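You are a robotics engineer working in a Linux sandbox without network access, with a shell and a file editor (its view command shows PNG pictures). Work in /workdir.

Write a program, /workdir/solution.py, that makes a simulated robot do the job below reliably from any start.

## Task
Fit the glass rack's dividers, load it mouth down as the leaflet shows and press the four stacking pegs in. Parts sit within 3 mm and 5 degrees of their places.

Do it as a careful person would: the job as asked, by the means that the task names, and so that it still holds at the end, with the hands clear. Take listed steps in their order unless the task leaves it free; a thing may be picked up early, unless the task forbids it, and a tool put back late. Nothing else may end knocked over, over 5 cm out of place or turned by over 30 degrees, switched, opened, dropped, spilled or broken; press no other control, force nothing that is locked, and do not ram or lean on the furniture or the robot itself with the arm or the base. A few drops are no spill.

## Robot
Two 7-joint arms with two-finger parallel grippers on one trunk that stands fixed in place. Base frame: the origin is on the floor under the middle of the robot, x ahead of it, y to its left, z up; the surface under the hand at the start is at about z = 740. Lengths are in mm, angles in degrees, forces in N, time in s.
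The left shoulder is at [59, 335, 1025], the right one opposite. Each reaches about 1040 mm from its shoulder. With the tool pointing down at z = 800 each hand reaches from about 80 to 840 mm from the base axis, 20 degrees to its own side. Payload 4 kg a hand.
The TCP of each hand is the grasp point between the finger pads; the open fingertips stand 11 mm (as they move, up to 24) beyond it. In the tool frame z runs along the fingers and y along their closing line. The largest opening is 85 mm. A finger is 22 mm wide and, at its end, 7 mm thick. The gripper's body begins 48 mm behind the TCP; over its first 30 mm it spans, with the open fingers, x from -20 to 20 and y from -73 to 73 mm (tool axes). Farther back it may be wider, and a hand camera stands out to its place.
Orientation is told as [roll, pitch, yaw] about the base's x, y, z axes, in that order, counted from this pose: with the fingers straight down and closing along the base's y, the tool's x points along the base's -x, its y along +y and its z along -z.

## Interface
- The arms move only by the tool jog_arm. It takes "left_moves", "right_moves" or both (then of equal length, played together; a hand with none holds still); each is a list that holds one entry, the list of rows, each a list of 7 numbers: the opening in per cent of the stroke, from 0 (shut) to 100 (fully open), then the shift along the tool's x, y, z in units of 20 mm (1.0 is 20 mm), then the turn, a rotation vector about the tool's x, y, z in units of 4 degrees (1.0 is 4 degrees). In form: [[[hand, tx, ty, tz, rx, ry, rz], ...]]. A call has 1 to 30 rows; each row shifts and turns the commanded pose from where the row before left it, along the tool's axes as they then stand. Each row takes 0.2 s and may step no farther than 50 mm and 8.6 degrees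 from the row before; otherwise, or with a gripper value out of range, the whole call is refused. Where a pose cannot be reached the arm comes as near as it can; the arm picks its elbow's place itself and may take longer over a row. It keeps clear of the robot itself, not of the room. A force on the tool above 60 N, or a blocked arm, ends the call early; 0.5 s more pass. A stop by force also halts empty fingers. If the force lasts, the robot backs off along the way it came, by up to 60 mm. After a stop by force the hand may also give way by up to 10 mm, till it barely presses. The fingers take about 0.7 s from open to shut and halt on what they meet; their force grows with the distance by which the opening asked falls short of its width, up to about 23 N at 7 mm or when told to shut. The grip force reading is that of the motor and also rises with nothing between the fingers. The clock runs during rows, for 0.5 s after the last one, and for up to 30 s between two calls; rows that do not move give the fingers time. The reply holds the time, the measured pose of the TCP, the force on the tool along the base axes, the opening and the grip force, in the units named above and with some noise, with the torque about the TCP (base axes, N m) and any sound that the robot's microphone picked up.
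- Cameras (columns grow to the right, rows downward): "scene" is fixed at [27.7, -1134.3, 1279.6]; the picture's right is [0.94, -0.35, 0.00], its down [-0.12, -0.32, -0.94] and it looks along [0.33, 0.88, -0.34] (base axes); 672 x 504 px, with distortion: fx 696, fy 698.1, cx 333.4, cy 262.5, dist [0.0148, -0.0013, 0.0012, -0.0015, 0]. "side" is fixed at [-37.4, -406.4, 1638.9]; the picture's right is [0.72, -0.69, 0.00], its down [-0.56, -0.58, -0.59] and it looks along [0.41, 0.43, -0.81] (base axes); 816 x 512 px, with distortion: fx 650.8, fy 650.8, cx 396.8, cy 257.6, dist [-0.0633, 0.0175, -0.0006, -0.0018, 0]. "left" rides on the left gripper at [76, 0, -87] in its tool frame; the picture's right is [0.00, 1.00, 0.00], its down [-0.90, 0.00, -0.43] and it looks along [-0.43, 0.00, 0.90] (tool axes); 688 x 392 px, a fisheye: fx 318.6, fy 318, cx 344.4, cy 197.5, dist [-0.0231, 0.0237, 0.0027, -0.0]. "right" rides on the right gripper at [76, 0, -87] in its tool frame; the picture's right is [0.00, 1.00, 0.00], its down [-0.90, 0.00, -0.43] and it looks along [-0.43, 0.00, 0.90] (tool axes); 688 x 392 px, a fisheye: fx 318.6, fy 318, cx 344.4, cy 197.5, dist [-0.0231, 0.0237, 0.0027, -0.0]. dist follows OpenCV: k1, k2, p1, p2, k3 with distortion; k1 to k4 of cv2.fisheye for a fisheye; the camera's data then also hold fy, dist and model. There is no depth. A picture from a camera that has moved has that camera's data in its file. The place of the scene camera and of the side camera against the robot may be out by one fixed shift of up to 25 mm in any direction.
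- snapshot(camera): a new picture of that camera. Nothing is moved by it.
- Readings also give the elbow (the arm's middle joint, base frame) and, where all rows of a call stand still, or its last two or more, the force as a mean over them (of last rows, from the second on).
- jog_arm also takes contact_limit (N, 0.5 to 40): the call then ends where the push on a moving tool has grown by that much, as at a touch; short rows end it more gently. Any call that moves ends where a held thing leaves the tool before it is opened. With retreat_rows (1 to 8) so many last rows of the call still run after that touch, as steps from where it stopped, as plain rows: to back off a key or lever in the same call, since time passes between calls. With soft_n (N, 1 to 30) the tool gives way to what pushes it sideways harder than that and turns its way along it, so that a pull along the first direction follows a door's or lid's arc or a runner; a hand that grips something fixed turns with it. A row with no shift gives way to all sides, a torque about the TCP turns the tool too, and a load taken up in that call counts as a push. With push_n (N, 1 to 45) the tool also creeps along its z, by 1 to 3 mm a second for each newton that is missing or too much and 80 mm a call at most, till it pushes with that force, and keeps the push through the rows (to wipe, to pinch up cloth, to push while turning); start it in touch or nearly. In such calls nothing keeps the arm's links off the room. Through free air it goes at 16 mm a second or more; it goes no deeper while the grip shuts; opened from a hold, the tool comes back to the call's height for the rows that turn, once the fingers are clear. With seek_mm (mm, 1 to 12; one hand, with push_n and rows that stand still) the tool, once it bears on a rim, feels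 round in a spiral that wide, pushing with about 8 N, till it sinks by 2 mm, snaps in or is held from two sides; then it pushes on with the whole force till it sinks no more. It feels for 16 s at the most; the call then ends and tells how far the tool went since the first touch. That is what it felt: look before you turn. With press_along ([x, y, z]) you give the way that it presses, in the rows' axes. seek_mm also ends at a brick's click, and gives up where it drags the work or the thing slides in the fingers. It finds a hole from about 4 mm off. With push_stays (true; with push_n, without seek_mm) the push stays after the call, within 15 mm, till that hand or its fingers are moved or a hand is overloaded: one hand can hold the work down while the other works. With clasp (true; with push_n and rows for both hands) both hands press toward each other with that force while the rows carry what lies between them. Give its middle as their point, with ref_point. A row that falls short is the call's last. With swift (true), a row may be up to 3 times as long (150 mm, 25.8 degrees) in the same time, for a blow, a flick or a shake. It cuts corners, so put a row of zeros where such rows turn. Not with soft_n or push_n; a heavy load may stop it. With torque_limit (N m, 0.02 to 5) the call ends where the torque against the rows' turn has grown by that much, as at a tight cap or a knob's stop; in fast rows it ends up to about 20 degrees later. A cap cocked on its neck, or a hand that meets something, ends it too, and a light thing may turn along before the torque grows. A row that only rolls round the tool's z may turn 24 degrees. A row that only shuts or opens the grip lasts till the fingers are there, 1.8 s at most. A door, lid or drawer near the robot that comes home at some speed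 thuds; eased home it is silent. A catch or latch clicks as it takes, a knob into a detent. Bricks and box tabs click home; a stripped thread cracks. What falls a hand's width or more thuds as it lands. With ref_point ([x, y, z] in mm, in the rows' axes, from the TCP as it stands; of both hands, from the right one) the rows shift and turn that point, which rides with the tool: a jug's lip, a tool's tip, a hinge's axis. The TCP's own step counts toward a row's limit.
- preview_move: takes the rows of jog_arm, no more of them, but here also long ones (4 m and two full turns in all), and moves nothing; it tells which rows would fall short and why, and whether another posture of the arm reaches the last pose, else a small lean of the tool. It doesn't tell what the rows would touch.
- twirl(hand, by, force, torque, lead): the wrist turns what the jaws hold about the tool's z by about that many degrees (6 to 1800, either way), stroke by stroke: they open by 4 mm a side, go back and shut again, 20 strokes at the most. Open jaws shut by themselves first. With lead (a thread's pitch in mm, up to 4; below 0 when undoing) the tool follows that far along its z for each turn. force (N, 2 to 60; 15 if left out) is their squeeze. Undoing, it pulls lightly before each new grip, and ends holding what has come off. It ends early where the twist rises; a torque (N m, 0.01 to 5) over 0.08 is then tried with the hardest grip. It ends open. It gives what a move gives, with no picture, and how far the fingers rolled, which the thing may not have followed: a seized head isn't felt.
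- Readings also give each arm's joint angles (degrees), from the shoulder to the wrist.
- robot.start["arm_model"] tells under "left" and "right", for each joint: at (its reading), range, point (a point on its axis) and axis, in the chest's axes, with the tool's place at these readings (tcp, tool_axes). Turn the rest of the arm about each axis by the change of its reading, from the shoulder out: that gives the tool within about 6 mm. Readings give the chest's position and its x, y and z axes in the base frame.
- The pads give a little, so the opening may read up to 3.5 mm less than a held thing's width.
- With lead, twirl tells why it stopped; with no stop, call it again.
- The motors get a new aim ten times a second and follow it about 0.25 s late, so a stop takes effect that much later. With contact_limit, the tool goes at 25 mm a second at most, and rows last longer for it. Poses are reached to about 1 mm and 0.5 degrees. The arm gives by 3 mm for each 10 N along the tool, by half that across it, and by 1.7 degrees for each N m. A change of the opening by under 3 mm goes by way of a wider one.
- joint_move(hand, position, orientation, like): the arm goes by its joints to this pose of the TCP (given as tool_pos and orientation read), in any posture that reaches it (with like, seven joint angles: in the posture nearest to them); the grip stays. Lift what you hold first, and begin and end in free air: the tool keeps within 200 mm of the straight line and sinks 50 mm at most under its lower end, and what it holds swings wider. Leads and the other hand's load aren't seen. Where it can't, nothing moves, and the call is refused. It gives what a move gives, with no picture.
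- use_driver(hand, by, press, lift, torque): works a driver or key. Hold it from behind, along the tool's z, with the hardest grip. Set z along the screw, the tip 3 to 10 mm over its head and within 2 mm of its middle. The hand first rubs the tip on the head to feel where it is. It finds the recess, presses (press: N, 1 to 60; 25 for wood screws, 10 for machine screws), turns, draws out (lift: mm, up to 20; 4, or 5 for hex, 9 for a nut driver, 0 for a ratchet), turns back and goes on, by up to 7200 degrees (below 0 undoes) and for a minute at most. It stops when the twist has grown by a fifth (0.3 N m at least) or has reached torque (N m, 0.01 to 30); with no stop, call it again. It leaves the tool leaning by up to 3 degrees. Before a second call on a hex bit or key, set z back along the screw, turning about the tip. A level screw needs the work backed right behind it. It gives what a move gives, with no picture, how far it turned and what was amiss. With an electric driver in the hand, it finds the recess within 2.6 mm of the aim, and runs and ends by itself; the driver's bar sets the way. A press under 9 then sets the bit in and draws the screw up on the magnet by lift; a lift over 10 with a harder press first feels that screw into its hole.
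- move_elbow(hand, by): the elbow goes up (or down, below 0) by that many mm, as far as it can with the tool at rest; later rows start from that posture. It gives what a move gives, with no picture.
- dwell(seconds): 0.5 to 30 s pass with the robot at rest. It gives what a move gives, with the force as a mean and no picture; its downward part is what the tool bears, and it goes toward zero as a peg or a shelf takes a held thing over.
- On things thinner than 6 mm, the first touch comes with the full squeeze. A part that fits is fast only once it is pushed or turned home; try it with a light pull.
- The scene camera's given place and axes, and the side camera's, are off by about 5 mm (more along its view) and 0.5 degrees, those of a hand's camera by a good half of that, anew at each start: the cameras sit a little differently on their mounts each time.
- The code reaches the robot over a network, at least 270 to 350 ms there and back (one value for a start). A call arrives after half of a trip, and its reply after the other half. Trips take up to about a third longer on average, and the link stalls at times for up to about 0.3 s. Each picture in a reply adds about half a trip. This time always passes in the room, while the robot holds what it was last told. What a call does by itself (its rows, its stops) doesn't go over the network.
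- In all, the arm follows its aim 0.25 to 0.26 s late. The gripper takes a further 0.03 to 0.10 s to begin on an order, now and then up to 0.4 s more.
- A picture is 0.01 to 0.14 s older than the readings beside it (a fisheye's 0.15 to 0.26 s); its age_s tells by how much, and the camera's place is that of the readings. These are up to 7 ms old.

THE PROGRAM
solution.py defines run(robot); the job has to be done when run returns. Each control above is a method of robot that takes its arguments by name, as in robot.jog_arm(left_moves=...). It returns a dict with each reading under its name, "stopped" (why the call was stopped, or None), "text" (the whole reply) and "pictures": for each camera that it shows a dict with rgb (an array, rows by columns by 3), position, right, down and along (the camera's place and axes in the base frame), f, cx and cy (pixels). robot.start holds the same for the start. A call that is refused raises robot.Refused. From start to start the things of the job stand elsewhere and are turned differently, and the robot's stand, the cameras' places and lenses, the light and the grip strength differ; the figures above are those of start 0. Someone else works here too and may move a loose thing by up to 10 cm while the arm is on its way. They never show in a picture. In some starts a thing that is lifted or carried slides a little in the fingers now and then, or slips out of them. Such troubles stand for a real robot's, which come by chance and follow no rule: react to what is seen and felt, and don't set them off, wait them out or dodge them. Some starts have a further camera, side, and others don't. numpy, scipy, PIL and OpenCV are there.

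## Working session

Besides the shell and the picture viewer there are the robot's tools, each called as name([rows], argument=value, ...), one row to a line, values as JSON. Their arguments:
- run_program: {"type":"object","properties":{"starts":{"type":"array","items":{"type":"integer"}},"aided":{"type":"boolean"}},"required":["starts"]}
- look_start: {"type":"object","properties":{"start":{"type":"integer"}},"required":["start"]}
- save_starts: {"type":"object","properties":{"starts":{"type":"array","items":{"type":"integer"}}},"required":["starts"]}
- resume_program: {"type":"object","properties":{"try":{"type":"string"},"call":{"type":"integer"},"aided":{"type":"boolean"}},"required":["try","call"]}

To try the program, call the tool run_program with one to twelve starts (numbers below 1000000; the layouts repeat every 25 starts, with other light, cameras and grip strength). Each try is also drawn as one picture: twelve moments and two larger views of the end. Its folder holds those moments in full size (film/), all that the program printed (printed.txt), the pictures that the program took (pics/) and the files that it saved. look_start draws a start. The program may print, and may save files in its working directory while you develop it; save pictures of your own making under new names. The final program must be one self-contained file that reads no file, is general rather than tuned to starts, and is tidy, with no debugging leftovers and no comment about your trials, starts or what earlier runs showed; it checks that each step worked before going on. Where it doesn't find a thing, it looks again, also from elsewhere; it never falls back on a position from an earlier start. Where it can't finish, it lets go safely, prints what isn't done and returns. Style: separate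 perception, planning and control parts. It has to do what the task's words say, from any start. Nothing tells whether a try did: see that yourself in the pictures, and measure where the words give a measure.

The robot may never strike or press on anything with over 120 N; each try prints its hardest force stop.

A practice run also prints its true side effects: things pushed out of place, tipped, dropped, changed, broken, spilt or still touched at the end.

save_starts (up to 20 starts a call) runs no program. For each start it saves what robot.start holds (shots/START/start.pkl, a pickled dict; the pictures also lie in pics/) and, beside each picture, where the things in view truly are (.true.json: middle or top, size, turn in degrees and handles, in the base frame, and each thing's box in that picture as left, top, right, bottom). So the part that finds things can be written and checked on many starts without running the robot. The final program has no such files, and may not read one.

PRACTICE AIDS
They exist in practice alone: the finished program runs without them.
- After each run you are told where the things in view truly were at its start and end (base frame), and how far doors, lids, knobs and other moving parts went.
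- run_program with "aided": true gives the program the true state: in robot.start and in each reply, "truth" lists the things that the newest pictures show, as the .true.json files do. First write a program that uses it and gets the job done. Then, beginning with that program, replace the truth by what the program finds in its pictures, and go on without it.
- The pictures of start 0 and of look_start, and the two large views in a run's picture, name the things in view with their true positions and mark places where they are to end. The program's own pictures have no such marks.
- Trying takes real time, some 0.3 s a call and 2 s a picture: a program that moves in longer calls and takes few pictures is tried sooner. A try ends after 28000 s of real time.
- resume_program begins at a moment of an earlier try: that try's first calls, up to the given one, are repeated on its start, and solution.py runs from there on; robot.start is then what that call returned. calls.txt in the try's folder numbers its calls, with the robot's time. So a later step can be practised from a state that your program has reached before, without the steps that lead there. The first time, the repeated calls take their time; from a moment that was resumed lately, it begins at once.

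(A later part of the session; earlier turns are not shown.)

```bash
cd /workdir; cat src/70_job.py
```

```text
@dataclass
class Load:
    """A part in a hand, with its pose in the tool's frame."""
    arm: Arm
    kind: str
    in_hand: Pose
    stopovers: list

    @property
    def part(self):
        return Part(self.kind, self.arm.pose @ self.in_hand)

    def tool_for(self, pose):
        return pose @ self.in_hand.inverse()


class Job:
    """Takes the leaflet's steps one by one, checks each, and starts a step anew after a setback."""

    def __init__(self, robot):
        self.robot = robot
        readings = dict(robot.start)
        left, right = (Arm(robot, side, readings) for side in SIDES)
        left.other, right.other = right, left
        self.arms = {"left": left, "right": right}
        self.scene = Scene()
        self.planner = Planner(self.scene, robot.start)
        self.load = None
        self.last_seen = None

    # ---- Moving about

    def check_hold(self):
        load = self.load
        if load and ("left the tool" in load.arm.stopped or load.arm.opening < 0.5 * grip_width(load.kind)):
            self.load, self.last_seen = None, load.part
            raise Setback(f"the {NAMES[load.kind]} slipped out of the fingers")

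    def go(self, arm, *waypoints, step=40.0):
        arrived = arm.move(*waypoints, step=step)
        self.check_hold()
        if not arrived:
            raise Setback(f"the {arm.side} hand did not get where it was sent")

    def way(self, arm, goal):
        carried = self.load and self.load.arm is arm
        load = Part(self.load.kind, self.load.in_hand).surface() if carried else None
        return self.planner.route(arm.side, arm.aim, goal, max(arm.opening, arm.asked), load, arm.other.block())

    def travel(self, arm, *goals):
        """Goes over the things on the table to the first of the goals that can be reached."""
        for goal in goals:
            way = self.way(arm, goal)
            if way and (len(goals) == 1 or arm.can_pass(way)):
                return self.go(arm, *way, step=28.0 if self.load and self.load.arm is arm else 45.0)
        raise Setback(f"there is no free way for the {arm.side} hand")

    def park(self, arm):
        y = SIDES[arm.side] * 450 + (self.scene.rack.p[1] / 2 if self.scene.rack else 0)
        spot = Pose(np.array([420.0, y, TABLE + 300]), tool_axes(0))
        if np.linalg.norm(arm.pose.p - spot.p) > 20:
            self.travel(arm, spot)

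    def look_at(self, point, distance=300.0, arm=None):
        """A picture from over a point, by the hand on that side."""
        arm = arm or self.arms["left" if point[1] > self.scene.rack.p[1] - 40 else "right"]
        if np.linalg.norm((arm.other.pose.p - point)[:2]) < 330:
            self.park(arm.other)
        arm.asked = STROKE
        self.travel(arm, *self.planner.viewpoints(arm.side, point, arm.pose, distance))
        return arm.look()

    # ---- Getting to know the scene

    def find_rack(self):
        left, right = self.arms.values()
        left.asked = right.asked = STROKE
        self.park(right)
        views = [right.look()]
        for x, y in ((420, 60), (400, -80), (470, 200)):
            self.go(left, Pose(np.array([x, y, TABLE + 300.0]), tool_axes(0)))
            views.append(left.look())
            rack = face_tag(views, search_rack(views))
            self.scene.leaflet = find_leaflet(views)
            if rack and self.scene.leaflet:
                self.scene.rack = rack
                return
        raise Setback("the rack and the leaflet were not both seen")

    def calibrate(self, arm, anchor):
        """Fits a camera's mount from views all round the rack. The anchor's arm gives the frame for both."""
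        scene, sign, views = self.scene, SIDES[arm.side], []
        self.park(arm.other)
        arm.asked = STROKE
        for yaw, lean, x, y, distance in ((0, 0, 0, 120, 260), (0, 0, 0, 0, 230), (0, 22, -30, 0, 240),
                                          (90, -22, 0, 0, 240), (180, -22, 0, 0, 240), (180, -10, -20, 130, 260)):
            R = tool_axes(sign * yaw, lean)
            aimed = scene.rack.p + [x, sign * y, RACK_WALL]
            tool = Pose(aimed - distance * R @ turn(EY, -17) @ EZ - R @ CAMERA_ON_TOOL, R)
            way = np.isfinite(self.planner.strain(arm.side, tool)) and self.way(arm, tool)
            if way and arm.move(*way):
                views.append(arm.look())
        mount, rack, share = fit_mount(views, scene.rack)
        if len(views) < 4 or share < 0.6:
            raise Setback("the rack did not keep its place in the pictures")
        shift = (scene.rack.p - rack.p) * [1, 1, 0]
        shift = (0 if anchor or np.linalg.norm(shift) > 2 else shift) + (TABLE - rack.p[2]) * EZ
        arm.set_mount(np.append(mount, shift))
        scene.rack = rack.shifted(shift)
        for view in views:
            view.set_mount(arm.mount)
        return views

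    def survey(self):
        scene = self.scene
        self.find_rack()
        views = {}
        for arm in self.arms.values():
            views[arm.side] = self.calibrate(arm, anchor=arm.side == "left")
            beside = scene.rack.p[1] + SIDES[arm.side] * 300
            for x in (660, 380):
                views[arm.side].append(self.look_at(np.array([x, beside, TABLE]), 350.0, arm))
        scene.leaflet = find_leaflet(views["left"][:4] + views["right"][:4]) or scene.leaflet
        plan = read_plan(views["left"] + views["right"], scene.leaflet)
        if not plan:
            view = self.look_at(scene.leaflet.page.apply([*PAGE_PLAN, 0]) - 60 * EX, 260.0)
            plan = read_plan([view], find_leaflet([view]) or scene.leaflet)
        if not plan:
            raise Setback("the leaflet's plan could not be read")
        scene.places = rack_places(plan)
        scene.loose = []
        for kind in ("green", "brass", "blue", "yellow", "peg", "clear"):
            for side in SIDES if kind not in GLASSES else reversed(SIDES):
                centre = (560, scene.rack.p[1] + SIDES[side] * 290)
                scene.discover(views[side][:1] + views[side][-3:], kind, centre, (360, 330))
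        for kind in COUNT:
            self.search(kind, COUNT[kind], 4)

    def search(self, kind, wanted, most=99):
        """Looks from more places until as many loose parts of a kind are known as are wanted."""
        scene = self.scene
        y = scene.rack.p[1]
        spots = [np.array([x, y + aside, TABLE]) for aside in (0, 280, -280, 480, -480) for x in (340, 560, 780)
                 if abs(aside) > PAGE_HALF or x < scene.leaflet.pose.p[0]]
        if self.last_seen:
            here = np.array([*self.last_seen.middle[:2], TABLE])
            spots = [here] + sorted(spots, key=lambda spot: np.linalg.norm(spot - here))
        for spot in spots[:most]:
            if sum(part.kind == kind for part in scene.loose) >= wanted:
                break
            try:
                scene.recheck([self.look_at(spot, 320.0)], spot, 200.0)
            except Setback:
                continue

    # ---- Picking up

    def post_lookout(self, arm, part, busy):
        """Puts the idle hand where its camera sees the part arrive, clear of the poses in which the other is busy."""
        avoid = [block for tool in busy for block in arm.other.block(tool)]
        arm.asked = STROKE
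        spots = self.planner.lookouts(arm.side, part, arm.pose, avoid)
        if (any(np.linalg.norm(spot.p - arm.pose.p) < 45 for spot in spots)
                and self.planner.room([arm.pose], STROKE, avoid) > 3):
            return
        if spots and not self.load and not self.way(arm, spots[0]):
            self.park(arm.other)
        try:
            self.travel(arm, *spots)
        except Setback:
            self.park(arm)

    def choose_fetch(self, kind, targets):
        """The best plan that the arm can follow, with the other hand posted for it; and its stopovers, if it needs one."""
        scene, hands = self.scene, {side: arm.pose for side, arm in self.arms.items()}
        self.search(kind, 1)
        parts = sorted((part for part in scene.loose if part.kind == kind), key=lambda part: (
            part.tilt < 20, not scene.over_rack(part.middle), np.linalg.norm(part.middle - scene.rack.p)))
        for part, direct in itertools.product(parts, (True, False)):
            goals = targets if direct else self.planner.stopovers(part, targets, hands)
            for plan in self.planner.fetches(part, goals, hands)[:10]:
                arm, hover = self.arms[plan.side], backed(plan.tool, HIGH_HOVER)
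                arrival = raised(plan.end, entry_height(kind))
                self.post_lookout(arm.other, Part(kind, arrival @ plan.grip.inverse()), [hover, plan.tool, arrival])
                if arm.can_pass([hover, plan.tool, raised(plan.tool, HIGH_HOVER), raised(arrival, 20), plan.end]):
                    return plan, [] if direct else goals
        raise Setback(f"no {NAMES[kind]} was found where a hand can take it")

    def fetch(self, kind, targets):
        """Picks up a part of this kind, looking twice on the way down whether it is still there."""
        scene = self.scene
        plan, stopovers = self.choose_fetch(kind, targets)
        arm, part = self.arms[plan.side], plan.part
        arm.asked = plan.opening
        self.travel(arm, backed(plan.tool, HIGH_HOVER))
        self.last_seen, planned = part, plan.tool
        views = [arm.look()]
        scene.recheck(views, part.middle, 110.0)
        if (part not in scene.loose or np.linalg.norm(plan.tool.p - planned.p) > 12
                or self.planner.pick_room(part, plan.tool, plan.opening) < 0.3):
            raise Setback(f"the {NAMES[kind]} or its neighbours are not where they were")
        self.go(arm, backed(plan.tool, LOW_HOVER), step=25.0)
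        views.append(arm.look())
        if refit(views[1:], part, scene.obstacles(but=part)).fit < FAINT_FIT:
            self.go(arm, backed(plan.tool, HIGH_HOVER))
            scene.recheck([arm.look()], part.middle, 110.0)
            raise Setback(f"the {NAMES[kind]} is no longer under the hand")
        part.pose = refit(views, part, scene.obstacles(but=part)).pose
        arm.settle(backed(plan.tool, LOW_HOVER), within=0.8)
        if arm.feel_to(plan.tool, 4.0, 2.5) > 4.0:
            raise Setback(f"the fingers met something on their way down to the {NAMES[kind]}")
        arm.settle(plan.tool, within=0.8, tries=1)
        arm.grip(0)
        if abs(arm.opening - grip_width(kind)) > (5 if kind in GLASSES else 2.2):
            raise Setback(f"the fingers did not close on the {NAMES[kind]}")
        scene.loose.remove(part)
        in_hand = arm.pose.inverse() @ part.pose
        centred = in_hand.shifted(-Part(kind, in_hand).middle[1] * EY)
        self.load = Load(arm, kind, centred, stopovers)
        if part.tilt < 3 and not scene.over_rack(part.middle, 40) and part.pose.p[2] < TABLE + 8:
            scene.stands.append(part.pose.p)

    # ---- Putting in

    def sight(self, rack_too=True):
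        """Measures the rack and the held part with both cameras; gives how far the part had slid."""
        load, scene = self.load, self.scene
        views = [load.arm.look(), load.arm.other.look()]
        if rack_too and not scene.follow_rack(views, [load.part]):
            raise Setback("the rack is not to be seen where it was")
        held = fit_held(views, load.kind, load.arm.pose, load.in_hand, scene.obstacles())
        slid = np.linalg.norm(held.surface() - Part(load.kind, load.in_hand).surface(), axis=1).max()
        if held.fit < FAINT_FIT:
            return 0.0
        load.in_hand = held.pose
        return slid

    def bring(self, places):
        """Carries the load over one of the places; gives that place and the part's seat in the rack's frame."""
        load, scene, arm = self.load, self.scene, self.load.arm
        rise = entry_height(load.kind)
        for _ in range(4):
            targets = [scene.rack @ place.pose for place in places]
            for _, index, seat in self.planner.seats(arm.side, load.kind, load.in_hand, targets, arm.pose):
                arrival = raised(load.tool_for(seat), rise)
                if arm.can_pass([arrival, load.tool_for(seat)]):
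                    break
            else:
                hands = {side: each.pose for side, each in self.arms.items()}
                load.stopovers = self.planner.stopovers(load.part, targets, hands)
                raise Setback(f"the {NAMES[load.kind]} cannot be put in as it is held")
            self.post_lookout(arm.other, Part(load.kind, raised(seat, rise)), [arm.pose, arrival])
            self.travel(arm, arrival)
            seat = scene.rack.inverse() @ seat
            self.sight()
            if np.linalg.norm(raised(load.tool_for(scene.rack @ seat), rise).p - arrival.p) < 6:
                return places[index], seat
        raise Setback(f"the {NAMES[load.kind]} keeps shifting")

    def thread_in(self, seat):
        """Enters a divider one end first and sets that end against the wall, which leaves all the play to the other."""
        load, arm = self.load, self.load.arm
        first = -1 if seat.R[0, 0] > 0 else 1
        tools = [load.tool_for(seat @ Pose(np.array([first * shift, 0, DIVIDER_HEIGHT - depth]), turn(EY, first * tilt)))
                 for depth, shift, tilt in ((-12, -2.2, 3.5), (0, -2.2, 3.5), (0, 1.5, 3.5), (10, 1.5, 1.5), (18, 0, 0))]
        self.go(arm, tools[0])
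        arm.settle(tools[0], within=0.7, tries=2)
        return arm.move(*tools[1:], step=4.0, contact_limit=10.0)

    def lower(self, seat):
        """Lowers a divider or a glass until it stands on its seat; tells whether it got there."""
        load, arm = self.load, self.load.arm
        tool, divider = load.tool_for(seat), load.kind in DIVIDERS
        if divider:
            self.thread_in(seat)
        else:
            self.go(arm, raised(tool, DIVIDER_HEIGHT + 7))
            arm.settle(raised(tool, DIVIDER_HEIGHT + 7), within=1.0)
        self.check_hold()
        left = arm.feel_to(raised(tool, 9), 10.0 if divider else 4.0, 3.0)
        self.check_hold()
        if left > 3:
            return False
        if not divider:
            arm.settle(raised(tool, 9), within=0.7)
        left = arm.feel_to(raised(tool, -4), 10.0 if divider else 3.0, 6.5)
        self.check_hold()
        return left < 9

    def press_in(self, seat):
        """Finds the post's hole with the peg's pin and presses it home; tells whether it went in."""
        arm, tool = self.load.arm, self.load.tool_for(seat)

        def sunk():
            self.check_hold()
            return PIN - (arm.pose.p[2] - tool.p[2])

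        self.go(arm, raised(tool, PIN + 4))
        arm.settle(raised(tool, PIN + 4))
        arm.feel_to(raised(tool, PIN - 6), 4.0, 8.0)
        if sunk() < 2.5:
            arm.seek(-EZ, 12.0, 3.0)
        if sunk() > 2.5:
            arm.press(PEG_PUSH, PIN + 4 - sunk())
        return sunk() > 6

    def let_go(self):
        load, self.load = self.load, None
        load.arm.ease()
        load.arm.grip(load.arm.opening + release_opening(load.kind) - grip_width(load.kind))
        self.last_seen = load.part
        self.go(load.arm, raised(load.arm.aim, 30), raised(load.arm.aim, HIGH_HOVER), step=20.0)

    def put_in(self, places):
        scene, arm, kind = self.scene, self.load.arm, self.load.kind
        place, seat = self.bring(places)
        if not (self.press_in if kind == "peg" else self.lower)(scene.rack @ seat):
            self.go(arm, raised(self.load.tool_for(scene.rack @ seat), entry_height(kind)), step=10.0)
            raise Setback(f"the {NAMES[kind]} met something on its way in")
        place.filled = place.pose
        self.let_go()
        self.inspect([arm.look(), arm.other.look()], [place])

    def put_down(self):
        """Sets the load on a free spot, from which it is then picked up anew."""
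        load, arm = self.load, self.load.arm
        stopovers, load.stopovers = load.stopovers, []
        for _, _, pose in self.planner.seats(arm.side, load.kind, load.in_hand, stopovers, arm.pose):
            tool = load.tool_for(pose)
            if arm.can_pass([raised(tool, HIGH_HOVER), tool]):
                break
        else:
            raise Setback(f"there is no spot to put the {NAMES[load.kind]} down on")
        if np.linalg.norm((arm.other.pose.p - tool.p)[:2]) < 350:
            self.park(arm.other)
        self.travel(arm, raised(tool, 40))
        self.sight(rack_too=False)
        tool = load.tool_for(pose)
        self.go(arm, raised(tool, 15), step=10.0)
        arm.feel_to(raised(tool, -5), 2.5, 9.0)
        self.check_hold()
        self.scene.loose.append(Part(load.kind, pose))
        self.let_go()

    # ---- Checking

    def closer_look(self, place):
        """Measures the part at a place from two more sides."""
        scene = self.scene
        part, views = Part(place.kind, scene.rack @ place.pose), []
        for arm in self.arms.values():
            self.post_lookout(arm, part, [])
            views.append(arm.look())
        views.append(self.look_at(part.middle, 220.0))
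        scene.follow_rack(views)
        return scene.measure(views, place)

    def push_home(self, part):
        """Presses on a peg or on a divider's higher half with the shut fingertips."""
        tops = part.pose.apply([[x, 0, part.height] for x in ((-60, 60) if part.kind in DIVIDERS else (0,))])
        for side, tool in self.planner.pushes(part, tops[tops[:, 2].argmax()]):
            arm = self.arms[side]
            self.park(arm.other)
            if arm.can_pass([raised(tool, 40), tool]):
                arm.asked = 0
                self.travel(arm, raised(tool, 40))
                self.go(arm, raised(tool, 6), step=15.0)
                arm.settle(raised(tool, 6), within=1.0)
                arm.feel_to(raised(tool, -8), 3.0, 14.0)
                arm.press(PEG_PUSH + 8, PIN)
                return self.go(arm, raised(tool, HIGH_HOVER), step=20.0)

    def inspect(self, views, places):
        """Measures the parts at these places and pushes home what stands proud. What sits amiss counts as loose."""
        scene = self.scene
        scene.follow_rack(views)
        for place, part in [(place, scene.measure(views, place)) for place in places]:
            if not place.holds(part):
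                part = self.closer_look(place)
            for _ in range(2):
                if not place.holds(part) and place.stands_proud(part):
                    self.push_home(Part(part.kind, scene.rack @ part.pose))
                    part = self.closer_look(place)
            place.filled = part.pose if place.holds(part) else None
            if not place.filled and part.fit > FAINT_FIT:
                scene.loose.append(Part(part.kind, scene.rack @ part.pose, part.fit))

    # ---- The whole job

    def recover(self):
        """Lifts the empty hands clear after a setback."""
        for arm in self.arms.values():
            if not (self.load and self.load.arm is arm) and arm.pose.p[2] < TABLE + 150:
                if arm.asked == 0:
                    arm.grip(arm.opening + 10)
                arm.move(raised(arm.pose, TABLE + 170 - arm.pose.p[2]), step=20.0)

    def attempt(self, step, done, tries):
        """Repeats a step until it is done, bearing with so many setbacks."""
        reasons = []
        while not done():
            self.planner.daring = 8.0 * len(reasons)
            try:
                step()
            except Setback as setback:
                reasons.append(str(setback))
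                self.recover()
                if len(reasons) >= tries:
                    raise

    def fill_next(self):
        empty = [place for place in self.scene.places if not place.filled]
        kind = self.load.kind if self.load else empty[0].kind
        places = [place for place in empty if place.kind == kind]
        if not self.load:
            self.fetch(kind, [self.scene.rack @ place.pose for place in places])
        if self.load.stopovers:
            self.put_down()
        else:
            self.put_in(places)

    def final_check(self):
        middle = self.scene.rack.p + RACK_WALL * EZ
        views = [self.look_at(middle + 60 * SIDES[arm.side] * EY, 280.0, arm) for arm in self.arms.values()]
        self.inspect(views, self.scene.places)

    def do(self):
        scene = self.scene
        self.attempt(self.survey, lambda: scene.places, 3)
        for _ in range(3):
            for count in range(1, len(scene.places) + 1):
                self.attempt(self.fill_next, lambda: len(scene.seated()) >= count, 8)
            self.final_check()
            if all(place.filled for place in scene.places):
                break

    def stand_clear(self):
        """Puts down what is still held and takes both hands away."""
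        if self.load:
            with suppress(Setback):
                self.load.stopovers = self.planner.stopovers(self.load.part, None, None)
                self.put_down()
        if self.load:
            with suppress(Setback):
                self.load.arm.feel_to(raised(self.load.arm.pose, TABLE - self.load.part.surface()[:, 2].min()), 2.5, 999)
                self.let_go()
        self.recover()
        for arm in self.arms.values():
            with suppress(Setback):
                self.park(arm)


def run(robot):
    job = Job(robot)
    try:
        job.do()
    except Setback as setback:
        print(f"Stopped: {setback}.")
    job.stand_clear()
    for kind, count in COUNT.items():
        missing = count - sum(part.kind == kind for part in job.scene.seated())
        if missing:
            print(f"Not done: {missing} of {count} of the kind '{NAMES[kind]}' not seen in place.")
```

```bash
cd /workdir; cat dev/debug.py dev/load.py dev/sub.py dev/ev.sh; ls runs | tail -30; ls shots
```

```text
# ---- development only
import pickle as _pk, time as _tm, traceback as _tb
np.set_printoptions(suppress=True,precision=1,linewidth=250)
_lf=open('log.txt','w')
def log(*a): print(*a,file=_lf,flush=True)
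_n=[0]; _calls=[0]; _job=[None]
def _ps(P): return '%s ax%s yaw%.1f'%(P.p,(P.R[:,2]*100).round().astype(int),P.yaw)
def _look2(self):
    pic=self.robot.snapshot(camera=self.side)["pictures"][self.side]
    _n[0]+=1; _calls[0]+=1
    v=self.view(pic); v.name='v%03d'%_n[0]
    meta={k:x for k,x in self.readings.items() if k not in('pictures','text')}; meta.update(side=self.side,mount=self.mount,other_mount=self.other.mount)
    J=_job[0]; sc=J.scene; T=lambda P: None if P is None else (P.p,P.R)
    meta['scene']=dict(rack=T(sc.rack),leaflet=T(sc.leaflet and sc.leaflet.pose),places=[(p.kind,T(p.pose),T(p.filled)) for p in sc.places],loose=[(p.kind,T(p.pose)) for p in sc.loose],load=J.load and (J.load.arm.side,J.load.kind,T(J.load.in_hand)))
    p=dict(pic); p['rgb']=cv2.imencode('.png',pic['rgb'][...,::-1])[1].tobytes()
    _pk.dump((p,meta),open(v.name+'.pkl','wb'))
    log('     look',v.name,self.side,self.pose.p,'call',_calls[0])
    return v
Arm.look=_look2
_jog=Arm._jog
def _jog2(self,poses,**o):
    _jog(self,poses,**o); r=self.readings; _calls[0]+=1
    extra={k:x for k,x in r.items() if not k.startswith(('left','right','chest')) and k not in('text','time','pictures','truth','stopped') and not k.startswith('stopped in')}
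    log('     #%d %s t%.1f n%d'%(_calls[0],self.side[0],r['time'],len(poses)),self.pose.p,'e',self.pose.p-poses[-1].p,hand_angles(self.side,self.pose.R).round(),'F',self.force,'w',self.opening,{k:v for k,v in o.items() if k!='press_along'} or '',(r['stopped'] or '')[:110],extra or '')
Arm._jog=_jog2
def _wrap(owner,name,show):
    f=getattr(owner,name) if owner else globals()[name]
    def g(*a,**k):
        t=_tm.process_time()
        try: r=f(*a,**k)
        except Setback as e:
            if not getattr(e,'told',0): e.told=1; log('!! SETBACK in',name,':',e)
            raise
        s=show(r,*a,**k)
        if s: log(s,'(%.1fs)'%(_tm.process_time()-t))
        return r
    if owner: setattr(owner,name,g)
    else: globals()[name]=g
_init=Job.__init__
def _init2(self,robot): _job[0]=self; _init(self,robot)
Job.__init__=_init2
def _cp(r,*a): _calls[0]+=1; return None if r else '  preview NO '+a[0].side+' '+_pv[0]
_pv=['']
_wrap(Arm,'can_pass',_cp)
_loose=lambda sc:' | '.join('%s %s t%.0f f%.2f'%(p.kind,p.middle,p.tilt,p.fit) for p in sc.loose)
_wrap(Job,'calibrate',lambda r,s,arm,**k:'CAL %s %d %s rack %s'%(arm.side,len(r),arm.mount.round(2).tolist(),_ps(s.scene.rack)))
_wrap(Job,'survey',lambda r,s:'SURVEY leaflet %s\n  %s'%(_ps(s.scene.leaflet.pose),_loose(s.scene)))
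_wrap(Job,'choose_fetch',lambda r,s,k,t:(lambda r,so:('RELAY ' if so else '')+'PLAN %s %s at %s tilt %.0f cost %.1f open %.0f tool %s %s end %s %s'%(r.side,k,r.part.middle,r.part.tilt,r.cost,r.opening,r.tool.p,hand_angles(r.side,r.tool.R),r.end.p,hand_angles(r.side,r.end.R)))(*r))
_wrap(Job,'fetch',lambda r,s,k,t:'HELD %s w %.1f in hand %s'%(k,s.load.arm.opening,_ps(s.load.in_hand)))
_wrap(Job,'sight',lambda r,s,**k:'  slid %.1f'%r)
_wrap(None,'fit_held',lambda r,*a:'  INHAND %s %s fit %.2f'%(r.kind,_ps(r.pose),r.fit))
_wrap(None,'fit_rack',lambda r,*a,**k:'  rack %s %.2f share %.2f'%(r[0].p[:2],r[0].yaw,r[1]))
_wrap(Scene,'measure',lambda r,s,v,place:'MEASURE %s %s err %s fit %.2f d %s'%(r.kind,place.pose.p[:2],np.array(place.error(r)),r.fit,r.middle-Part(r.kind,place.pose).middle))
_re=Scene.recheck
def _re2(self,views,centre,reach):
    b={id(p):(p,p.middle) for p in self.loose}; t=_tm.process_time(); _re(self,views,centre,reach)
    log('  recheck',' '.join('%s%s:%.2f'%(p.kind[0],p.middle-b[id(p)][1],p.fit) for p in self.loose if id(p) in b and (p.middle!=b[id(p)][1]).any()),'(%.1fs)'%(_tm.process_time()-t))
    for p,m in b.values():
        if p not in self.loose: log('!! LOST',p.kind,m)
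    for p in self.loose:
        if id(p) not in b: log('!! FOUND',p.kind,p.middle,'tilt %.0f fit %.2f'%(p.tilt,p.fit))
Scene.recheck=_re2
for _k in ('fill_next','put_in','put_down','final_check','look_at','post_lookout','search','push_home','closer_look'): _wrap(Job,_k,lambda *a,**k:None)
_run=run
def run(robot):
    pm=robot.preview_move
    def pv(**k):
        r=pm(**k); _pv[0]=r['text'][:300].replace('\n',' '); return r
    robot.preview_move=pv
    try: _run(robot)
    except Exception:
        log(_tb.format_exc()); raise
    log('END',sum(bool(p.filled) for p in _job[0].scene.places))
import glob,pickle,sys,os,time,json
for _f in sorted(glob.glob('/workdir/src/*.py')): exec(compile(open(_f).read(),_f,'exec'))
np.set_printoptions(suppress=True,linewidth=170,precision=2)
Z6=np.zeros(9)
def rp(r,side): return Pose(np.array(r[side+'_tool_pos'],float),Rotation.from_euler('xyz',r[side+'_orientation'],degrees=True).as_matrix()@TOOL_DOWN)
CAL=pickle.load(open('/workdir/dev/cal007.pkl','rb'))
def v7(s,i): return lv(f'/workdir/runs/007_start{s}/v{i:03d}.pkl',mount=CAL[s,'left' if 2<=i<=10 else 'right'])
def lv(f,side='left',mount=None,w=None):
    pic,r=pickle.load(open(f,'rb'))
    if isinstance(pic['rgb'],bytes):
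        pic['rgb']=cv2.imdecode(np.frombuffer(pic['rgb'],np.uint8),1)[...,::-1]; side=r['side']
        if mount is None: mount=r['mount']
    if mount is None: mount=Z6
    mount=np.r_[mount,np.zeros(9-len(mount))]; T=rp(r,side).shifted(mount[6:]); w=r.get(side+'_grip_width',85) if w is None else w
    v=None
    if 'other_mount' in r:
        A=Arm(None,side,r); B=Arm(None,'left' if side=='right' else 'right',r); A.other=B; A.mount=mount; B.mount=r['other_mount']; v=A.view(pic)
    v=v or View(pic,[T.apply(p) for p in finger_parts(w)],mount); v.tool=T; v.r=r; return v
def sv(s):
    d=pickle.load(open(f'/workdir/shots/{s}/start.pkl','rb')); return [View(d['pictures'][c],[rp(d,c).apply(p) for p in finger_parts(85)],Z6) for c in ('left','right')]
def draw(v,pts=(),sc=2,mask=False,cols=((0,0,255),(0,255,0),(255,0,255),(255,255,0),(0,255,255)),px=()):
    im=v.rgb[...,::-1].copy()
    if mask: im[v.clear<.5]=im[v.clear<.5]//2+np.array([100,0,0],np.uint8)
    im=cv2.resize(im,None,fx=sc,fy=sc,interpolation=cv2.INTER_CUBIC if sc>1 else cv2.INTER_AREA)
    for k,P in enumerate([v.project(np.asarray(P)) for P in pts if len(P)]+list(px)):
        for u in P.reshape(-1,2):
            if np.abs(u).max()<5000: cv2.circle(im,tuple(np.round(((u+.5)*sc-.5)*8).astype(int).tolist()),7,cols[k%len(cols)],-1,cv2.LINE_AA,3)
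    return im
def tile(ims,cols,out='/tmp/m.png'):
    h=max(i.shape[0] for i in ims); w=max(i.shape[1] for i in ims)
    ims=[np.pad(i,((0,h-i.shape[0]),(0,w-i.shape[1]),(0,0))) for i in ims]
    while len(ims)%cols: ims.append(np.zeros_like(ims[0]))
    cv2.imwrite(out,np.vstack([np.hstack(ims[i:i+cols]) for i in range(0,len(ims),cols)]))

def pe(v,part):
    p,t,o,rim,vis=part_edges(part,v.pose.p); return p[vis]
def crop(v,im,sc,P,m=25):
    u=v.project(np.asarray(P).reshape(-1,3)); a=np.maximum(u.min(0)-m,0); b=u.max(0)+m
    return im[int(a[1]*sc):int(b[1]*sc),int(a[0]*sc):int(b[0]*sc)]

def rv(run,i,**k): return lv(glob.glob(f'/workdir/runs/{run}*')[0]+f'/v{i:03d}.pkl',**k)
def scene_of(v):
    d=v.r['scene']; T=lambda t: None if t is None else Pose(*t); sc=Scene()
    sc.rack=T(d['rack']); sc.leaflet=d['leaflet'] and Leaflet(T(d['leaflet']))
    sc.places=[Place(k,T(a),T(b)) for k,a,b in d['places']]; sc.loose=[Part(k,T(a)) for k,a in d['loose']]
    sc.load=d['load'] and (d['load'][0],d['load'][1],T(d['load'][2])); return sc
def ov(v,sc=1,scene=None):
    S=scene or scene_of(v); P=[pe(v,p) for p in S.things()]
    return draw(v,[np.vstack(P)[::2] if P else []],sc=sc)
def sub(f,*pairs):
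    f='/workdir/'+f; s=open(f).read()
    for a,b in pairs:
        assert a in s,(f,a)
        s=s.replace(a,b)
    open(f,'w').write(s)
def between(f,a,b,new):
    f='/workdir/'+f; s=open(f).read(); i=s.index(a); j=s.index(b,i) if b else len(s)
    open(f,'w').write(s[:i]+new+s[j:])
#!/bin/bash
# ev.sh run [starts...] : the notable events of each start
r=$1; shift
for s in ${@:-$(ls -d /workdir/runs/${r}_start* | sed 's/.*start//' | sort -n)}; do echo "== $s"; grep -nE '^!!|preview NO|RELAY|^END|Traceback|Error|thud' /workdir/runs/${r}_start$s/log.txt | sed 's/ ([0-9.]*s)//' | cut -c1-${W:-170} | awk '{k=$0; sub(/^[0-9]*:/,"",k); if(k!=p) print; p=k}' | head -${N:-14}; done
003_start1
004_start1
005_start1
006_start1
007_start0
007_start11
007_start27
007_start31
007_start32
007_start35
007_start4
007_start8
008_start0
009_start1
010_start0
010_start10
010_start11
010_start2
010_start26
010_start3
010_start4
010_start5
010_start6
010_start7
010_start8
010_start9
011_start10
011_start3
011_start6
011_start8
0
1
10
11
2
3
4
5
6
7
8
9
```

```bash
cd /workdir; cat src/10_camera.py src/30_parts.py
```

```text
# ======================================================================================
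# Perception
# ======================================================================================

# The share of a model's edges that has to lie on the picture's.
RACK_FIT = 0.55
FAINT_FIT = 0.3
GOOD_FIT = 0.45
SURE_FIT = 0.65


class View:
    """One picture of a hand's fisheye camera, with the camera's place and what hides the scene."""

    def __init__(self, picture, hand_solids, mount):
        self.rgb = np.ascontiguousarray(picture["rgb"])
        u, _, vt = np.linalg.svd(np.array([picture[k] for k in ("right", "down", "along")], float).T)
        self.told = Pose(np.array(picture["position"], float), u @ vt)
        self.focal = np.array([picture["f"], picture.get("fy", picture["f"])], float)
        self.centre = np.array([picture["cx"], picture["cy"]], float)
        self.lens = np.array(picture["dist"], float)
        self._tints = {}
        self.set_mount(mount)
        self.grey = self.rgb.astype(np.float32).mean(axis=2)
        self.clear = self._clear_of(hand_solids)

    def set_mount(self, mount):
        """mount: the camera's true shift and turn on its hand, and the shift of all that its arm reads."""
        self.pose = (self.told @ Pose(np.array(mount[:3]), from_rotvec(mount[3:6]))).shifted(mount[6:])

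    @cached_property
    def colour(self):
        """The picture without its colour cast; most of what it shows is grey."""
        rgb = self.rgb.astype(np.float32)
        plain = rgb[(self.clear > 0) & (rgb.min(axis=2) > 30) & (rgb.max(axis=2) < 245)][::7]
        plain = plain[np.ptp(plain, axis=1) < 0.3 * plain.max(axis=1)]
        return rgb / np.median(plain / plain.mean(axis=1, keepdims=True), axis=0)

    def tint(self, kind):
        """Two images of a kind's colour: how surely each pixel has it, from 0 to 1, and how much of it."""
        if HUES[kind] not in self._tints:
            low, high = HUES[kind]
            hue = cv2.cvtColor(self.colour / 255, cv2.COLOR_RGB2HSV)[..., 0]
            chroma = np.ptp(self.colour, axis=2) / (self.colour.max(axis=2) + 25)
            sure = np.clip(1 + np.minimum(hue - low, high - hue) / 6, 0, 1) * np.clip((chroma - 0.1) / 0.2, 0, 1)
            weights = np.cos(np.radians((low + high) / 2 - np.array([0, 120, 240]))).astype(np.float32)
            self._tints[HUES[kind]] = sure.astype(np.float32), self.colour @ weights
        return self._tints[HUES[kind]]

    @cached_property
    def grain(self):
        """The way that edges run at each pixel, as a doubled angle's cosine and sine, faint edges included."""
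        smooth = cv2.GaussianBlur(self.colour, (0, 0), 1.0)
        gx, gy = (cv2.Sobel(smooth, cv2.CV_32F, *axis, scale=0.125) for axis in ((1, 0), (0, 1)))
        xx, yy, xy = (gx * gx).mean(axis=2), (gy * gy).mean(axis=2), (gx * gy).mean(axis=2)
        return np.dstack([xx - yy, 2 * xy]) * (self.clear / (xx + yy + 1.5))[..., None]

    def _bend(self, theta):
        t2, k = theta * theta, self.lens
        return 1 + t2 * (k[0] + t2 * (k[1] + t2 * (k[2] + t2 * k[3])))

    def project(self, points):
        q = self.pose.local(points)
        r = np.maximum(np.hypot(q[..., 0], q[..., 1]), 1e-9)
        theta = np.arctan2(r, q[..., 2])
        return q[..., :2] * (theta * self._bend(theta) / r)[..., None] * self.focal + self.centre

    def rays(self, pixels):
        m = (np.asarray(pixels, float) - self.centre) / self.focal
        bent = np.maximum(np.hypot(m[..., 0], m[..., 1]), 1e-9)
        theta = bent
        for _ in range(6):
            theta = bent / self._bend(theta)
        q = np.concatenate([m * (np.sin(theta) / bent)[..., None], np.cos(theta)[..., None]], -1)
        return q @ self.pose.R.T

    def on_level(self, pixels, z):
        d = self.rays(pixels)
        return self.pose.p + d * ((z - self.pose.p[2]) / np.minimum(d[..., 2], -1e-3))[..., None]

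    def cover(self, solids, grow=0):
        """The mask of the pixels that these convex solids, each given by points, cover."""
        mask = np.zeros(self.rgb.shape[:2], np.uint8)
        for points in solids:
            if self.pose.local(points)[:, 2].min() > 1.0:
                hull = cv2.convexHull(np.round(self.project(points) * 8).astype(np.int32))
                cv2.fillConvexPoly(mask, hull, 1, shift=3)
        return cv2.dilate(mask, np.ones((2 * grow + 1,) * 2, np.uint8)) if grow else mask

    def _clear_of(self, hand_solids):
        hidden = self.cover(hand_solids, grow=4)
        rows, cols = np.indices(hidden.shape)
        hidden[np.hypot(cols - self.centre[0], rows - self.centre[1]) > 338] = 1
        hidden[:2] = hidden[-2:] = 1
        return (1 - hidden).astype(np.float32)

    @staticmethod
    def sample(image, pixels):
        flat = np.asarray(pixels, np.float32).reshape(-1, 2)
        count, width = len(flat), 1024
        flat = np.vstack([flat, np.zeros((width - count % width, 2), np.float32)])
        values = cv2.remap(image, flat.reshape(-1, width, 2), None, cv2.INTER_LINEAR)
        return values.reshape(-1, *image.shape[2:])[:count].reshape(np.shape(pixels)[:-1] + image.shape[2:])

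    def sees(self, points, obstacles=()):
        """Which of the points are in the picture and hidden by neither a hand nor an obstacle."""
        seen = self.sample(self.clear, self.project(points)) > 0.99
        if len(obstacles) and seen.any():
            lines = points[:, None] + unit(self.pose.p - points)[:, None] * np.arange(5.0, 130, 3.5)[:, None]
            for obstacle in obstacles:
                near = seen & (obstacle.distance(lines[:, 2::5]).min(axis=1) < 11)
                seen[near] = obstacle.distance(lines[near]).min(axis=1) > 1.0
        return seen

    def normals(self, points, tangents, outward):
        """Pixels of edge points and the edges' normals in the picture, signed as outward."""
        pixels = self.project(points)
        along = unit(self.project(points + 0.5 * tangents) - pixels)
        normal = along[:, ::-1] * [1, -1]
        side = np.sum((self.project(points + 0.5 * outward) - pixels) * normal, axis=1)
        return pixels, normal * np.where(side < 0, -1, 1)[:, None]

    def edge_offsets(self, image, pixels, normals, reach, sign, least):
        """Searches along the normals for the nearest clear step of the image.

        sign is -1 where the image must fall along the normal, 1 where rise, 0 for either.
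        Gives each step's offset in pixels and whether there is one.
        """
        steps = np.arange(-reach - 1.5, reach + 1.6, 0.5)
        line = pixels[:, None] + steps[None, :, None] * normals[:, None]
        beside = normals[:, None, ::-1] * [1, -1]
        profile = sum(self.sample(image, line + k * beside) for k in (-1, 0, 1)) / 3
        slope = profile[:, 4:] - profile[:, :-4]
        sign = np.broadcast_to(sign, len(pixels))[:, None]
        slope = np.where(sign == 0, np.abs(slope), slope * sign)
        mid = slope[:, 1:-1]
        peak = (mid >= slope[:, :-2]) & (mid > slope[:, 2:]) & (mid > least)
        merit = peak * np.sqrt(np.maximum(mid, 0)) * np.exp(-0.5 * (steps[3:-3] / (0.7 * reach)) ** 2)
        best, rows = merit.argmax(axis=1), np.arange(len(pixels))
        a, b, c = (slope[rows, best + k] for k in range(3))
        offset = steps[3:-3][best] + 0.25 * (a - c) / np.minimum(a - 2 * b + c, -1e-9)
        free = self.sample(self.clear, line[:, [0, len(steps) // 2, -1]]).min(axis=1) > 0.99
        return offset, (merit[rows, best] > 0) & free



# ---- Dividers, glasses and pegs

def round_edges(kind, bases, axes, eye, count):
    """The edges of a round part in many poses, as seen from the eye.

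    Gives points, tangents, the way out, whether each lies on the outline and whether it can be seen.
    """
    outline = np.array(OUTLINE[kind])
    axes = np.broadcast_to(axes, bases.shape)[:, None]
    to_eye = eye - bases[:, None]
    eye_h = np.sum(to_eye * axes, axis=2, keepdims=True)
    eye_r = np.maximum(np.linalg.norm(to_eye - eye_h * axes, axis=2, keepdims=True), 1e-6)
    front = (to_eye - eye_h * axes) / eye_r
    side = np.cross(axes, front)
    faces = [(0.0, -1.0)] + [unit([dh, -dr]) for dh, dr in np.diff(outline, axis=0)] + [(0.0, 1.0)]
    pieces = []

    def add(h, r, cos, sin, tangent, out, on_outline, seen):
        shape = np.broadcast_shapes(np.shape(h), cos.shape, eye_h.shape)[:2]
        share = (PIN - h) / np.maximum(eye_h - h, 1e-6)
        crossing = np.hypot(r * cos + share * (eye_r - r * cos), r * sin * (1 - share))
        behind_head = (kind == "peg") & (h < PIN) & (eye_h > PIN) & (crossing < outline[:, 1].max() + 0.7)
        vectors = bases[:, None] + h * axes + r * (cos * front + sin * side), tangent, out
        pieces.append([np.broadcast_to(v, (*shape, 3)) for v in vectors]
                      + [np.broadcast_to(flag, (*shape, 1))[..., 0] for flag in (on_outline, seen & ~behind_head)])

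    for k, (h, r) in enumerate(outline):
        if r < outline[:, 1].max() and k + 1 < len(outline) and outline[k + 1, 0] == h:
            continue
        cos, sin = circle(max(12, round(count * r / 25))).T[:2, None, :, None]
        below, above = (n[0] * (eye_r * cos - r) + n[1] * (eye_h - h) > 0 for n in faces[k:k + 2])
        normal = np.add(faces[k], faces[k + 1])
        add(h, r, cos, sin, cos * side - sin * front, normal[0] * (cos * front + sin * side) + normal[1] * axes,
            below ^ above, below | above if k == len(outline) - 1 and kind in GLASSES else below ^ above)
    for (h0, r0), (h1, r1) in zip(outline, outline[1:]):
        if h1 - h0 > 8:
            slope = (r1 - r0) / (h1 - h0)
            h = np.linspace(h0 + 2, h1 - 2, max(3, round(count * (h1 - h0) / 160)))[None, :, None]
            graze = (r0 + slope * (eye_h - h0)) / eye_r
            cos = np.clip(graze, -1, 1)
            for sin in (np.sqrt(1 - cos * cos), -np.sqrt(1 - cos * cos)):
                out = cos * front + sin * side
                add(h, r0 + slope * (h - h0), cos, sin, axes + slope * out, out, True, np.abs(graze) < 0.97)
    return [np.concatenate(column, axis=1) for column in zip(*pieces)]


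def divider_edges(kind, pose, eye):
    """Like round_edges, for one divider. The corners on its slotted side are chamfered."""
    half = np.array([DIVIDER_HALF, DIVIDER_THICK / 2, DIVIDER_HEIGHT / 2])
    eye = pose.local(eye) - half * EZ
    runs = (np.linspace(-88, 88, 36), np.array([-0.4, 0.0, 0.4] * 3), np.linspace(-22, 22, 12))
    rows = []
    for along, run in enumerate(runs):
        for signs in itertools.product((-1, 1), repeat=2):
            normals = np.delete(np.eye(3), along, axis=0) * np.array(signs)[:, None]
            out = normals.sum(axis=0)
            first, second = normals @ (eye - out * half) > 0
            shown = first != second and (along != 1 or out[2] > 0)
            corner = out * half
            if along == 1 and (out[2] > 0) == (kind == "blue"):
                corner -= DIVIDER_CHAMFER * normals[int(out @ (eye - corner) > 0) ^ int(first)]
            rows += [(corner + s * np.eye(3)[along] + half * EZ, np.eye(3)[along], out, shown) for s in run]
    points, tangents, out, shown = (np.array(column) for column in zip(*rows))
    return pose.apply(points), tangents @ pose.R.T, out @ pose.R.T, shown, shown


def part_edges(part, eye):
    if part.kind in DIVIDERS:
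        return divider_edges(part.kind, part.pose, eye)
    return [a[0] for a in round_edges(part.kind, part.pose.p[None], part.axis, eye, 90 if part.kind == "peg" else 56)]


def part_matches(view, part, reach, obstacles):
    """A part's edge points found in a view: points, pixels, normals; and how many were sought."""
    points, tangents, out, on_outline, seen = part_edges(part, view.pose.p)
    sought = seen & (on_outline | (part.kind == "clear"))
    sought[sought] = view.sees(points[sought], obstacles)
    points = points[sought]
    pixels, normals = view.normals(points, tangents[sought], out[sought])
    if part.kind == "clear":
        offset, found = view.edge_offsets(view.grey, pixels, normals, reach, 0, 2.0)
        doubled = np.column_stack([normals[:, 0] ** 2 - normals[:, 1] ** 2, 2 * normals[:, 0] * normals[:, 1]])
        found &= np.sum(view.sample(view.grain, pixels + offset[:, None] * normals) * doubled, axis=1) > 0.15
    else:
        sure, amount = view.tint(part.kind)
        image, least = (sure, 0.15) if reach > 3 else (amount, 6.0)
        offset, found = view.edge_offsets(image, pixels, normals, reach, -1, least)
        found &= view.sample(sure, pixels + (offset[:, None] - 1.5) * normals) > 0.3
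    return points[found], (pixels + offset[:, None] * normals)[found], normals[found], len(points)


def fit_part(views, part, spread, frame=None, obstacles=(), reaches=(10, 6, 4, 2.5, 2)):
    """Lays a part's edges on those of the views. Its fit becomes the share of them that lie right.

    spread tells how far it may shift (mm) and turn (degrees) from its pose, along and about the frame's axes.
    """
    frame = frame or Pose(part.middle, np.eye(3))
    obstacles = [obstacle for obstacle in obstacles if obstacle.distance(part.middle) < 160]
    stiffness = np.diag(0.6 / np.square(np.maximum(spread, 1e-3)))
    inside, state = frame.inverse() @ part.pose, np.zeros(6)

    def placed():
        return frame @ Pose(state[:3], from_rotvec(state[3:])) @ inside

    for reach in reaches:
        pose = placed()
        matches = [part_matches(view, Part(part.kind, pose), reach, obstacles) for view in views]
        if sum(len(m[0]) for m in matches) < 8:
            return Part(part.kind, pose)
        for _ in range(4):
            moved, errors, slopes = placed() @ pose.inverse(), [], []
            for view, (points, pixels, normals, _) in zip(views, matches):
                points = moved.apply(points)
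                probes = view.project(points + np.vstack([np.zeros(3), 0.1 * frame.R.T])[:, None])
                across = np.sum((probes - pixels) * normals, axis=2)
                pull = (across[1:] - across[0]).T / 0.1
                errors.append(across[0])
                slopes.append(np.hstack([pull, np.radians(np.cross(frame.local(points) - state[:3], pull))]))
            errors, slopes = np.concatenate(errors), np.vstack(slopes)
            weighted = slopes.T / (1 + (errors / (reach / 3.5)) ** 2) / 3
            state = state - np.linalg.solve(weighted @ slopes + stiffness, weighted @ errors + stiffness @ state)
    return Part(part.kind, placed(), np.sum(np.abs(errors) < 1.0) / max(sum(m[3] for m in matches), 40))


def colour_share(views, kind, points):
    """For each row of points, the share of those in view that show the kind's colour (or a glint)."""
    shown = seen = 0
    for view in views:
        pixels = view.project(points)
        clear = view.sample(view.clear, pixels) > 0.99
        glint = view.sample(view.rgb, pixels).min(axis=-1) > 235 if kind == "brass" else 0
        shown = shown + np.sum(np.maximum(view.sample(view.tint(kind)[0], pixels), 0.5 * glint) * clear, axis=-1)
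        seen = seen + clear.sum(axis=-1)
    return shown / np.maximum(seen, points.shape[-2] / 2)


def core_points(kind, bases, axes):
    return bases[:, None] + np.linspace(0.35, 0.85, 4)[:, None] * height_of(kind) * axes[:, None]


def grain_along(view, points, tangents):
    """How well the view's edges run along the tangents at these points, from -1 to 1."""
    pixels = view.project(points)
    u, v = np.moveaxis(unit(view.project(points + tangents) - pixels), -1, 0)
    grain = view.sample(cv2.GaussianBlur(view.grain, (0, 0), 1.6), pixels)
    return grain[..., 0] * (v * v - u * u) - grain[..., 1] * 2 * u * v


def outline_scores(views, kind, bases, axes):
    """How well the edges of the views run along those of a round part, for each of many poses."""
    total, count = np.zeros(len(bases)), np.zeros(len(bases))
    for view in views:
        rows = np.flatnonzero(view.sees(bases + axes * height_of(kind) / 2))
        for chunk in np.array_split(rows, 1 + len(rows) // 4000) if len(rows) else ():
            points, tangents, _, _, seen = round_edges(kind, bases[chunk], axes[chunk], view.pose.p, 18)
            total[chunk] += np.sum(seen * grain_along(view, points, tangents), axis=1)
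            count[chunk] += seen.sum(axis=1)
    return total / (count + 25)


def round_guesses(views, kind, middles, axes, most):
    """The likeliest poses of a round part among all pairs of these middles and axes."""
    if kind != "clear":
        middles = middles[colour_share(views, kind, middles[:, None]) > 0.45]
    middles, axes = np.repeat(middles, len(axes), axis=0), np.tile(axes, (len(middles), 1))
    bases = middles - axes * height_of(kind) / 2
    if not len(bases):
        return []
    scores = outline_scores(views, kind, bases, axes)
    if kind != "clear":
        scores += 0.5 * (colour_share(views, kind, core_points(kind, bases, axes)) - 0.7)
    guesses = []
    while len(guesses) < most and scores.max() > 0.1:
        best = scores.argmax()
        guesses.append(Pose(bases[best], axes_around(axes[best])))
        scores[(np.linalg.norm(middles - middles[best], axis=1) < 15) & (axes @ axes[best] > 0)] = 0
    return guesses


def divider_guesses(views, kind):
    """Poses of dividers on edge that would explain the long patches of their colour."""
    guesses = []
    for view in views:
        mask = cv2.morphologyEx((view.tint(kind)[0] * view.clear > 0.5).astype(np.uint8), cv2.MORPH_CLOSE,
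                                np.ones((5, 5), np.uint8))
        for contour in cv2.findContours(mask, cv2.RETR_EXTERNAL, cv2.CHAIN_APPROX_NONE)[0]:
            if len(contour) < 100:
                continue
            spots = view.on_level(contour[:, 0], TABLE + TRAY + DIVIDER_HEIGHT)
            along = np.linalg.svd(spots - spots.mean(axis=0), full_matrices=False)[2][0]
            across = np.cross(EZ, along)
            across *= np.sign(across @ (spots.mean(axis=0) - view.pose.p))
            a, b = np.percentile(spots @ along, (0.5, 99.5))
            if 0.6 < (b - a) / (2 * DIVIDER_HALF) < 1.4:
                far = np.percentile(spots @ across, 80) - DIVIDER_THICK / 2
                for middle in {a + DIVIDER_HALF, b - DIVIDER_HALF}:
                    x, y, _ = middle * along + far * across
                    guesses.append(level_pose(x, y, TABLE + TRAY, heading(along)))
    return guesses


def level_grid(centre, reach, step, z, taken):
    """Points of a level grid, without those at which something else is known to be."""
    x, y = np.meshgrid(*(np.arange(c - r, c + r + 0.1, step) for c, r in zip(centre, np.broadcast_to(reach, 2))))
    points = np.column_stack([x.ravel(), y.ravel(), np.full(x.size, z)])
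    for obstacle in taken:
        points = points[obstacle.distance(points) > 5]
    return points


def distinct(parts):
    """Keeps the best fitting of all parts that claim the same room."""
    kept = []
    for part in sorted(parts, key=lambda p: -p.fit):
        if all(np.linalg.norm(part.middle - other.middle) > (14 if "peg" in (part.kind, other.kind) else 35)
               for other in kept):
            kept.append(part)
    return kept


def find_standing(views, kind, centre, reach, taken):
    """The parts of a kind that stand on the table or a tray within reach of the centre."""
    if kind in DIVIDERS:
        guesses, spread = divider_guesses(views, kind), (20, 20, 2, 1, 0.3, 5)
    else:
        middles = level_grid(centre, reach, 3.0 if kind == "peg" else 4.0, TABLE + TRAY * 0.7 + height_of(kind) / 2, taken)
        guesses, spread = round_guesses(views, kind, middles, EZ[None], 8), (10, 10, 2, 0, 0, 0)
    reaches = (5, 3, 2, 2) if kind == "clear" else (8, 5, 4, 2.5, 2)
    return distinct(fit_part(views, Part(kind, pose), spread, Pose(pose.p, pose.R), reaches=reaches) for pose in guesses)


def find_lying(views, kind, centre, reach, taken):
    """The round parts of a kind that lie on their side on the table or a tray."""
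    middles = level_grid(centre, reach, 3.0 if kind == "peg" else 5.0, TABLE + TRAY / 2 + radius_of(kind, height_of(kind) / 2), taken)
    guesses = round_guesses(views, kind, middles, circle(24), 6)
    return distinct(fit_part(views, Part(kind, pose), (10, 10, 3, 3, 3, 10), reaches=(8, 5, 4, 2.5, 2)) for pose in guesses)


def in_sight(views, part, obstacles):
    """Whether most of a part's outline would show in one of the views."""
    obstacles = [obstacle for obstacle in obstacles if obstacle.distance(part.middle) < 160]
    for view in views:
        points, _, _, on_outline, seen = part_edges(part, view.pose.p)
        points = points[on_outline & seen]
        if np.linalg.norm(part.middle - view.pose.p) < 480 and view.sees(points, obstacles).mean() > 0.6:
            return True
    return False


def refit(views, part, obstacles):
    """Fits a part at rest anew, near the pose that it was known to have."""
    if part.kind in DIVIDERS:
        spread, frame = (4, 4, 0.7, 0.7, 0.2, 2), Pose(part.middle, part.pose.R)
    else:
        spread, frame = (4, 4, 0.7, 0, 0, 0) if part.tilt < 3 else (4, 4, 1.5, 2, 2, 4), None
    fits = [fit_part(views, part, spread, frame, obstacles, (4, 2.5, 2))]
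    if fits[0].fit < SURE_FIT:
        fits.append(fit_part(views, part, spread, frame, obstacles, (10, 7, 4, 2.5, 2)))
    return max(fits, key=lambda p: p.fit)


def fit_held(views, kind, tool, in_hand, obstacles):
    """Finds how a part sits in the fingers; it can have slid along them and swung about their closing line."""
    pads = Pose(tool.apply([0, 0, 10]), tool.R)
    best = None
    for x, z, swing in ((0, 0, 0), (0, 7, 0), (6, 3, 0), (-6, 3, 0), (0, 3, 9), (0, 3, -9), (0, 14, 0),
                        (12, 3, 0), (-12, 3, 0), (0, 3, 18), (0, 3, -18)):
        guess = pads @ Pose(np.array([x, 0, z]), turn(EY, swing)) @ pads.inverse() @ tool @ in_hand
        reaches = (4, 3, 2.5, 2) if best is None else (10, 7, 4, 2.5, 2)
        part = fit_part(views, Part(kind, guess), (3, 0.3, 3, 0.4, 3, 0.4), pads, obstacles, reaches)
        if best is None or part.fit > best.fit + 0.06:
            best = part
        if best.fit > SURE_FIT:
            break
    return Part(kind, tool.inverse() @ best.pose, best.fit)
```

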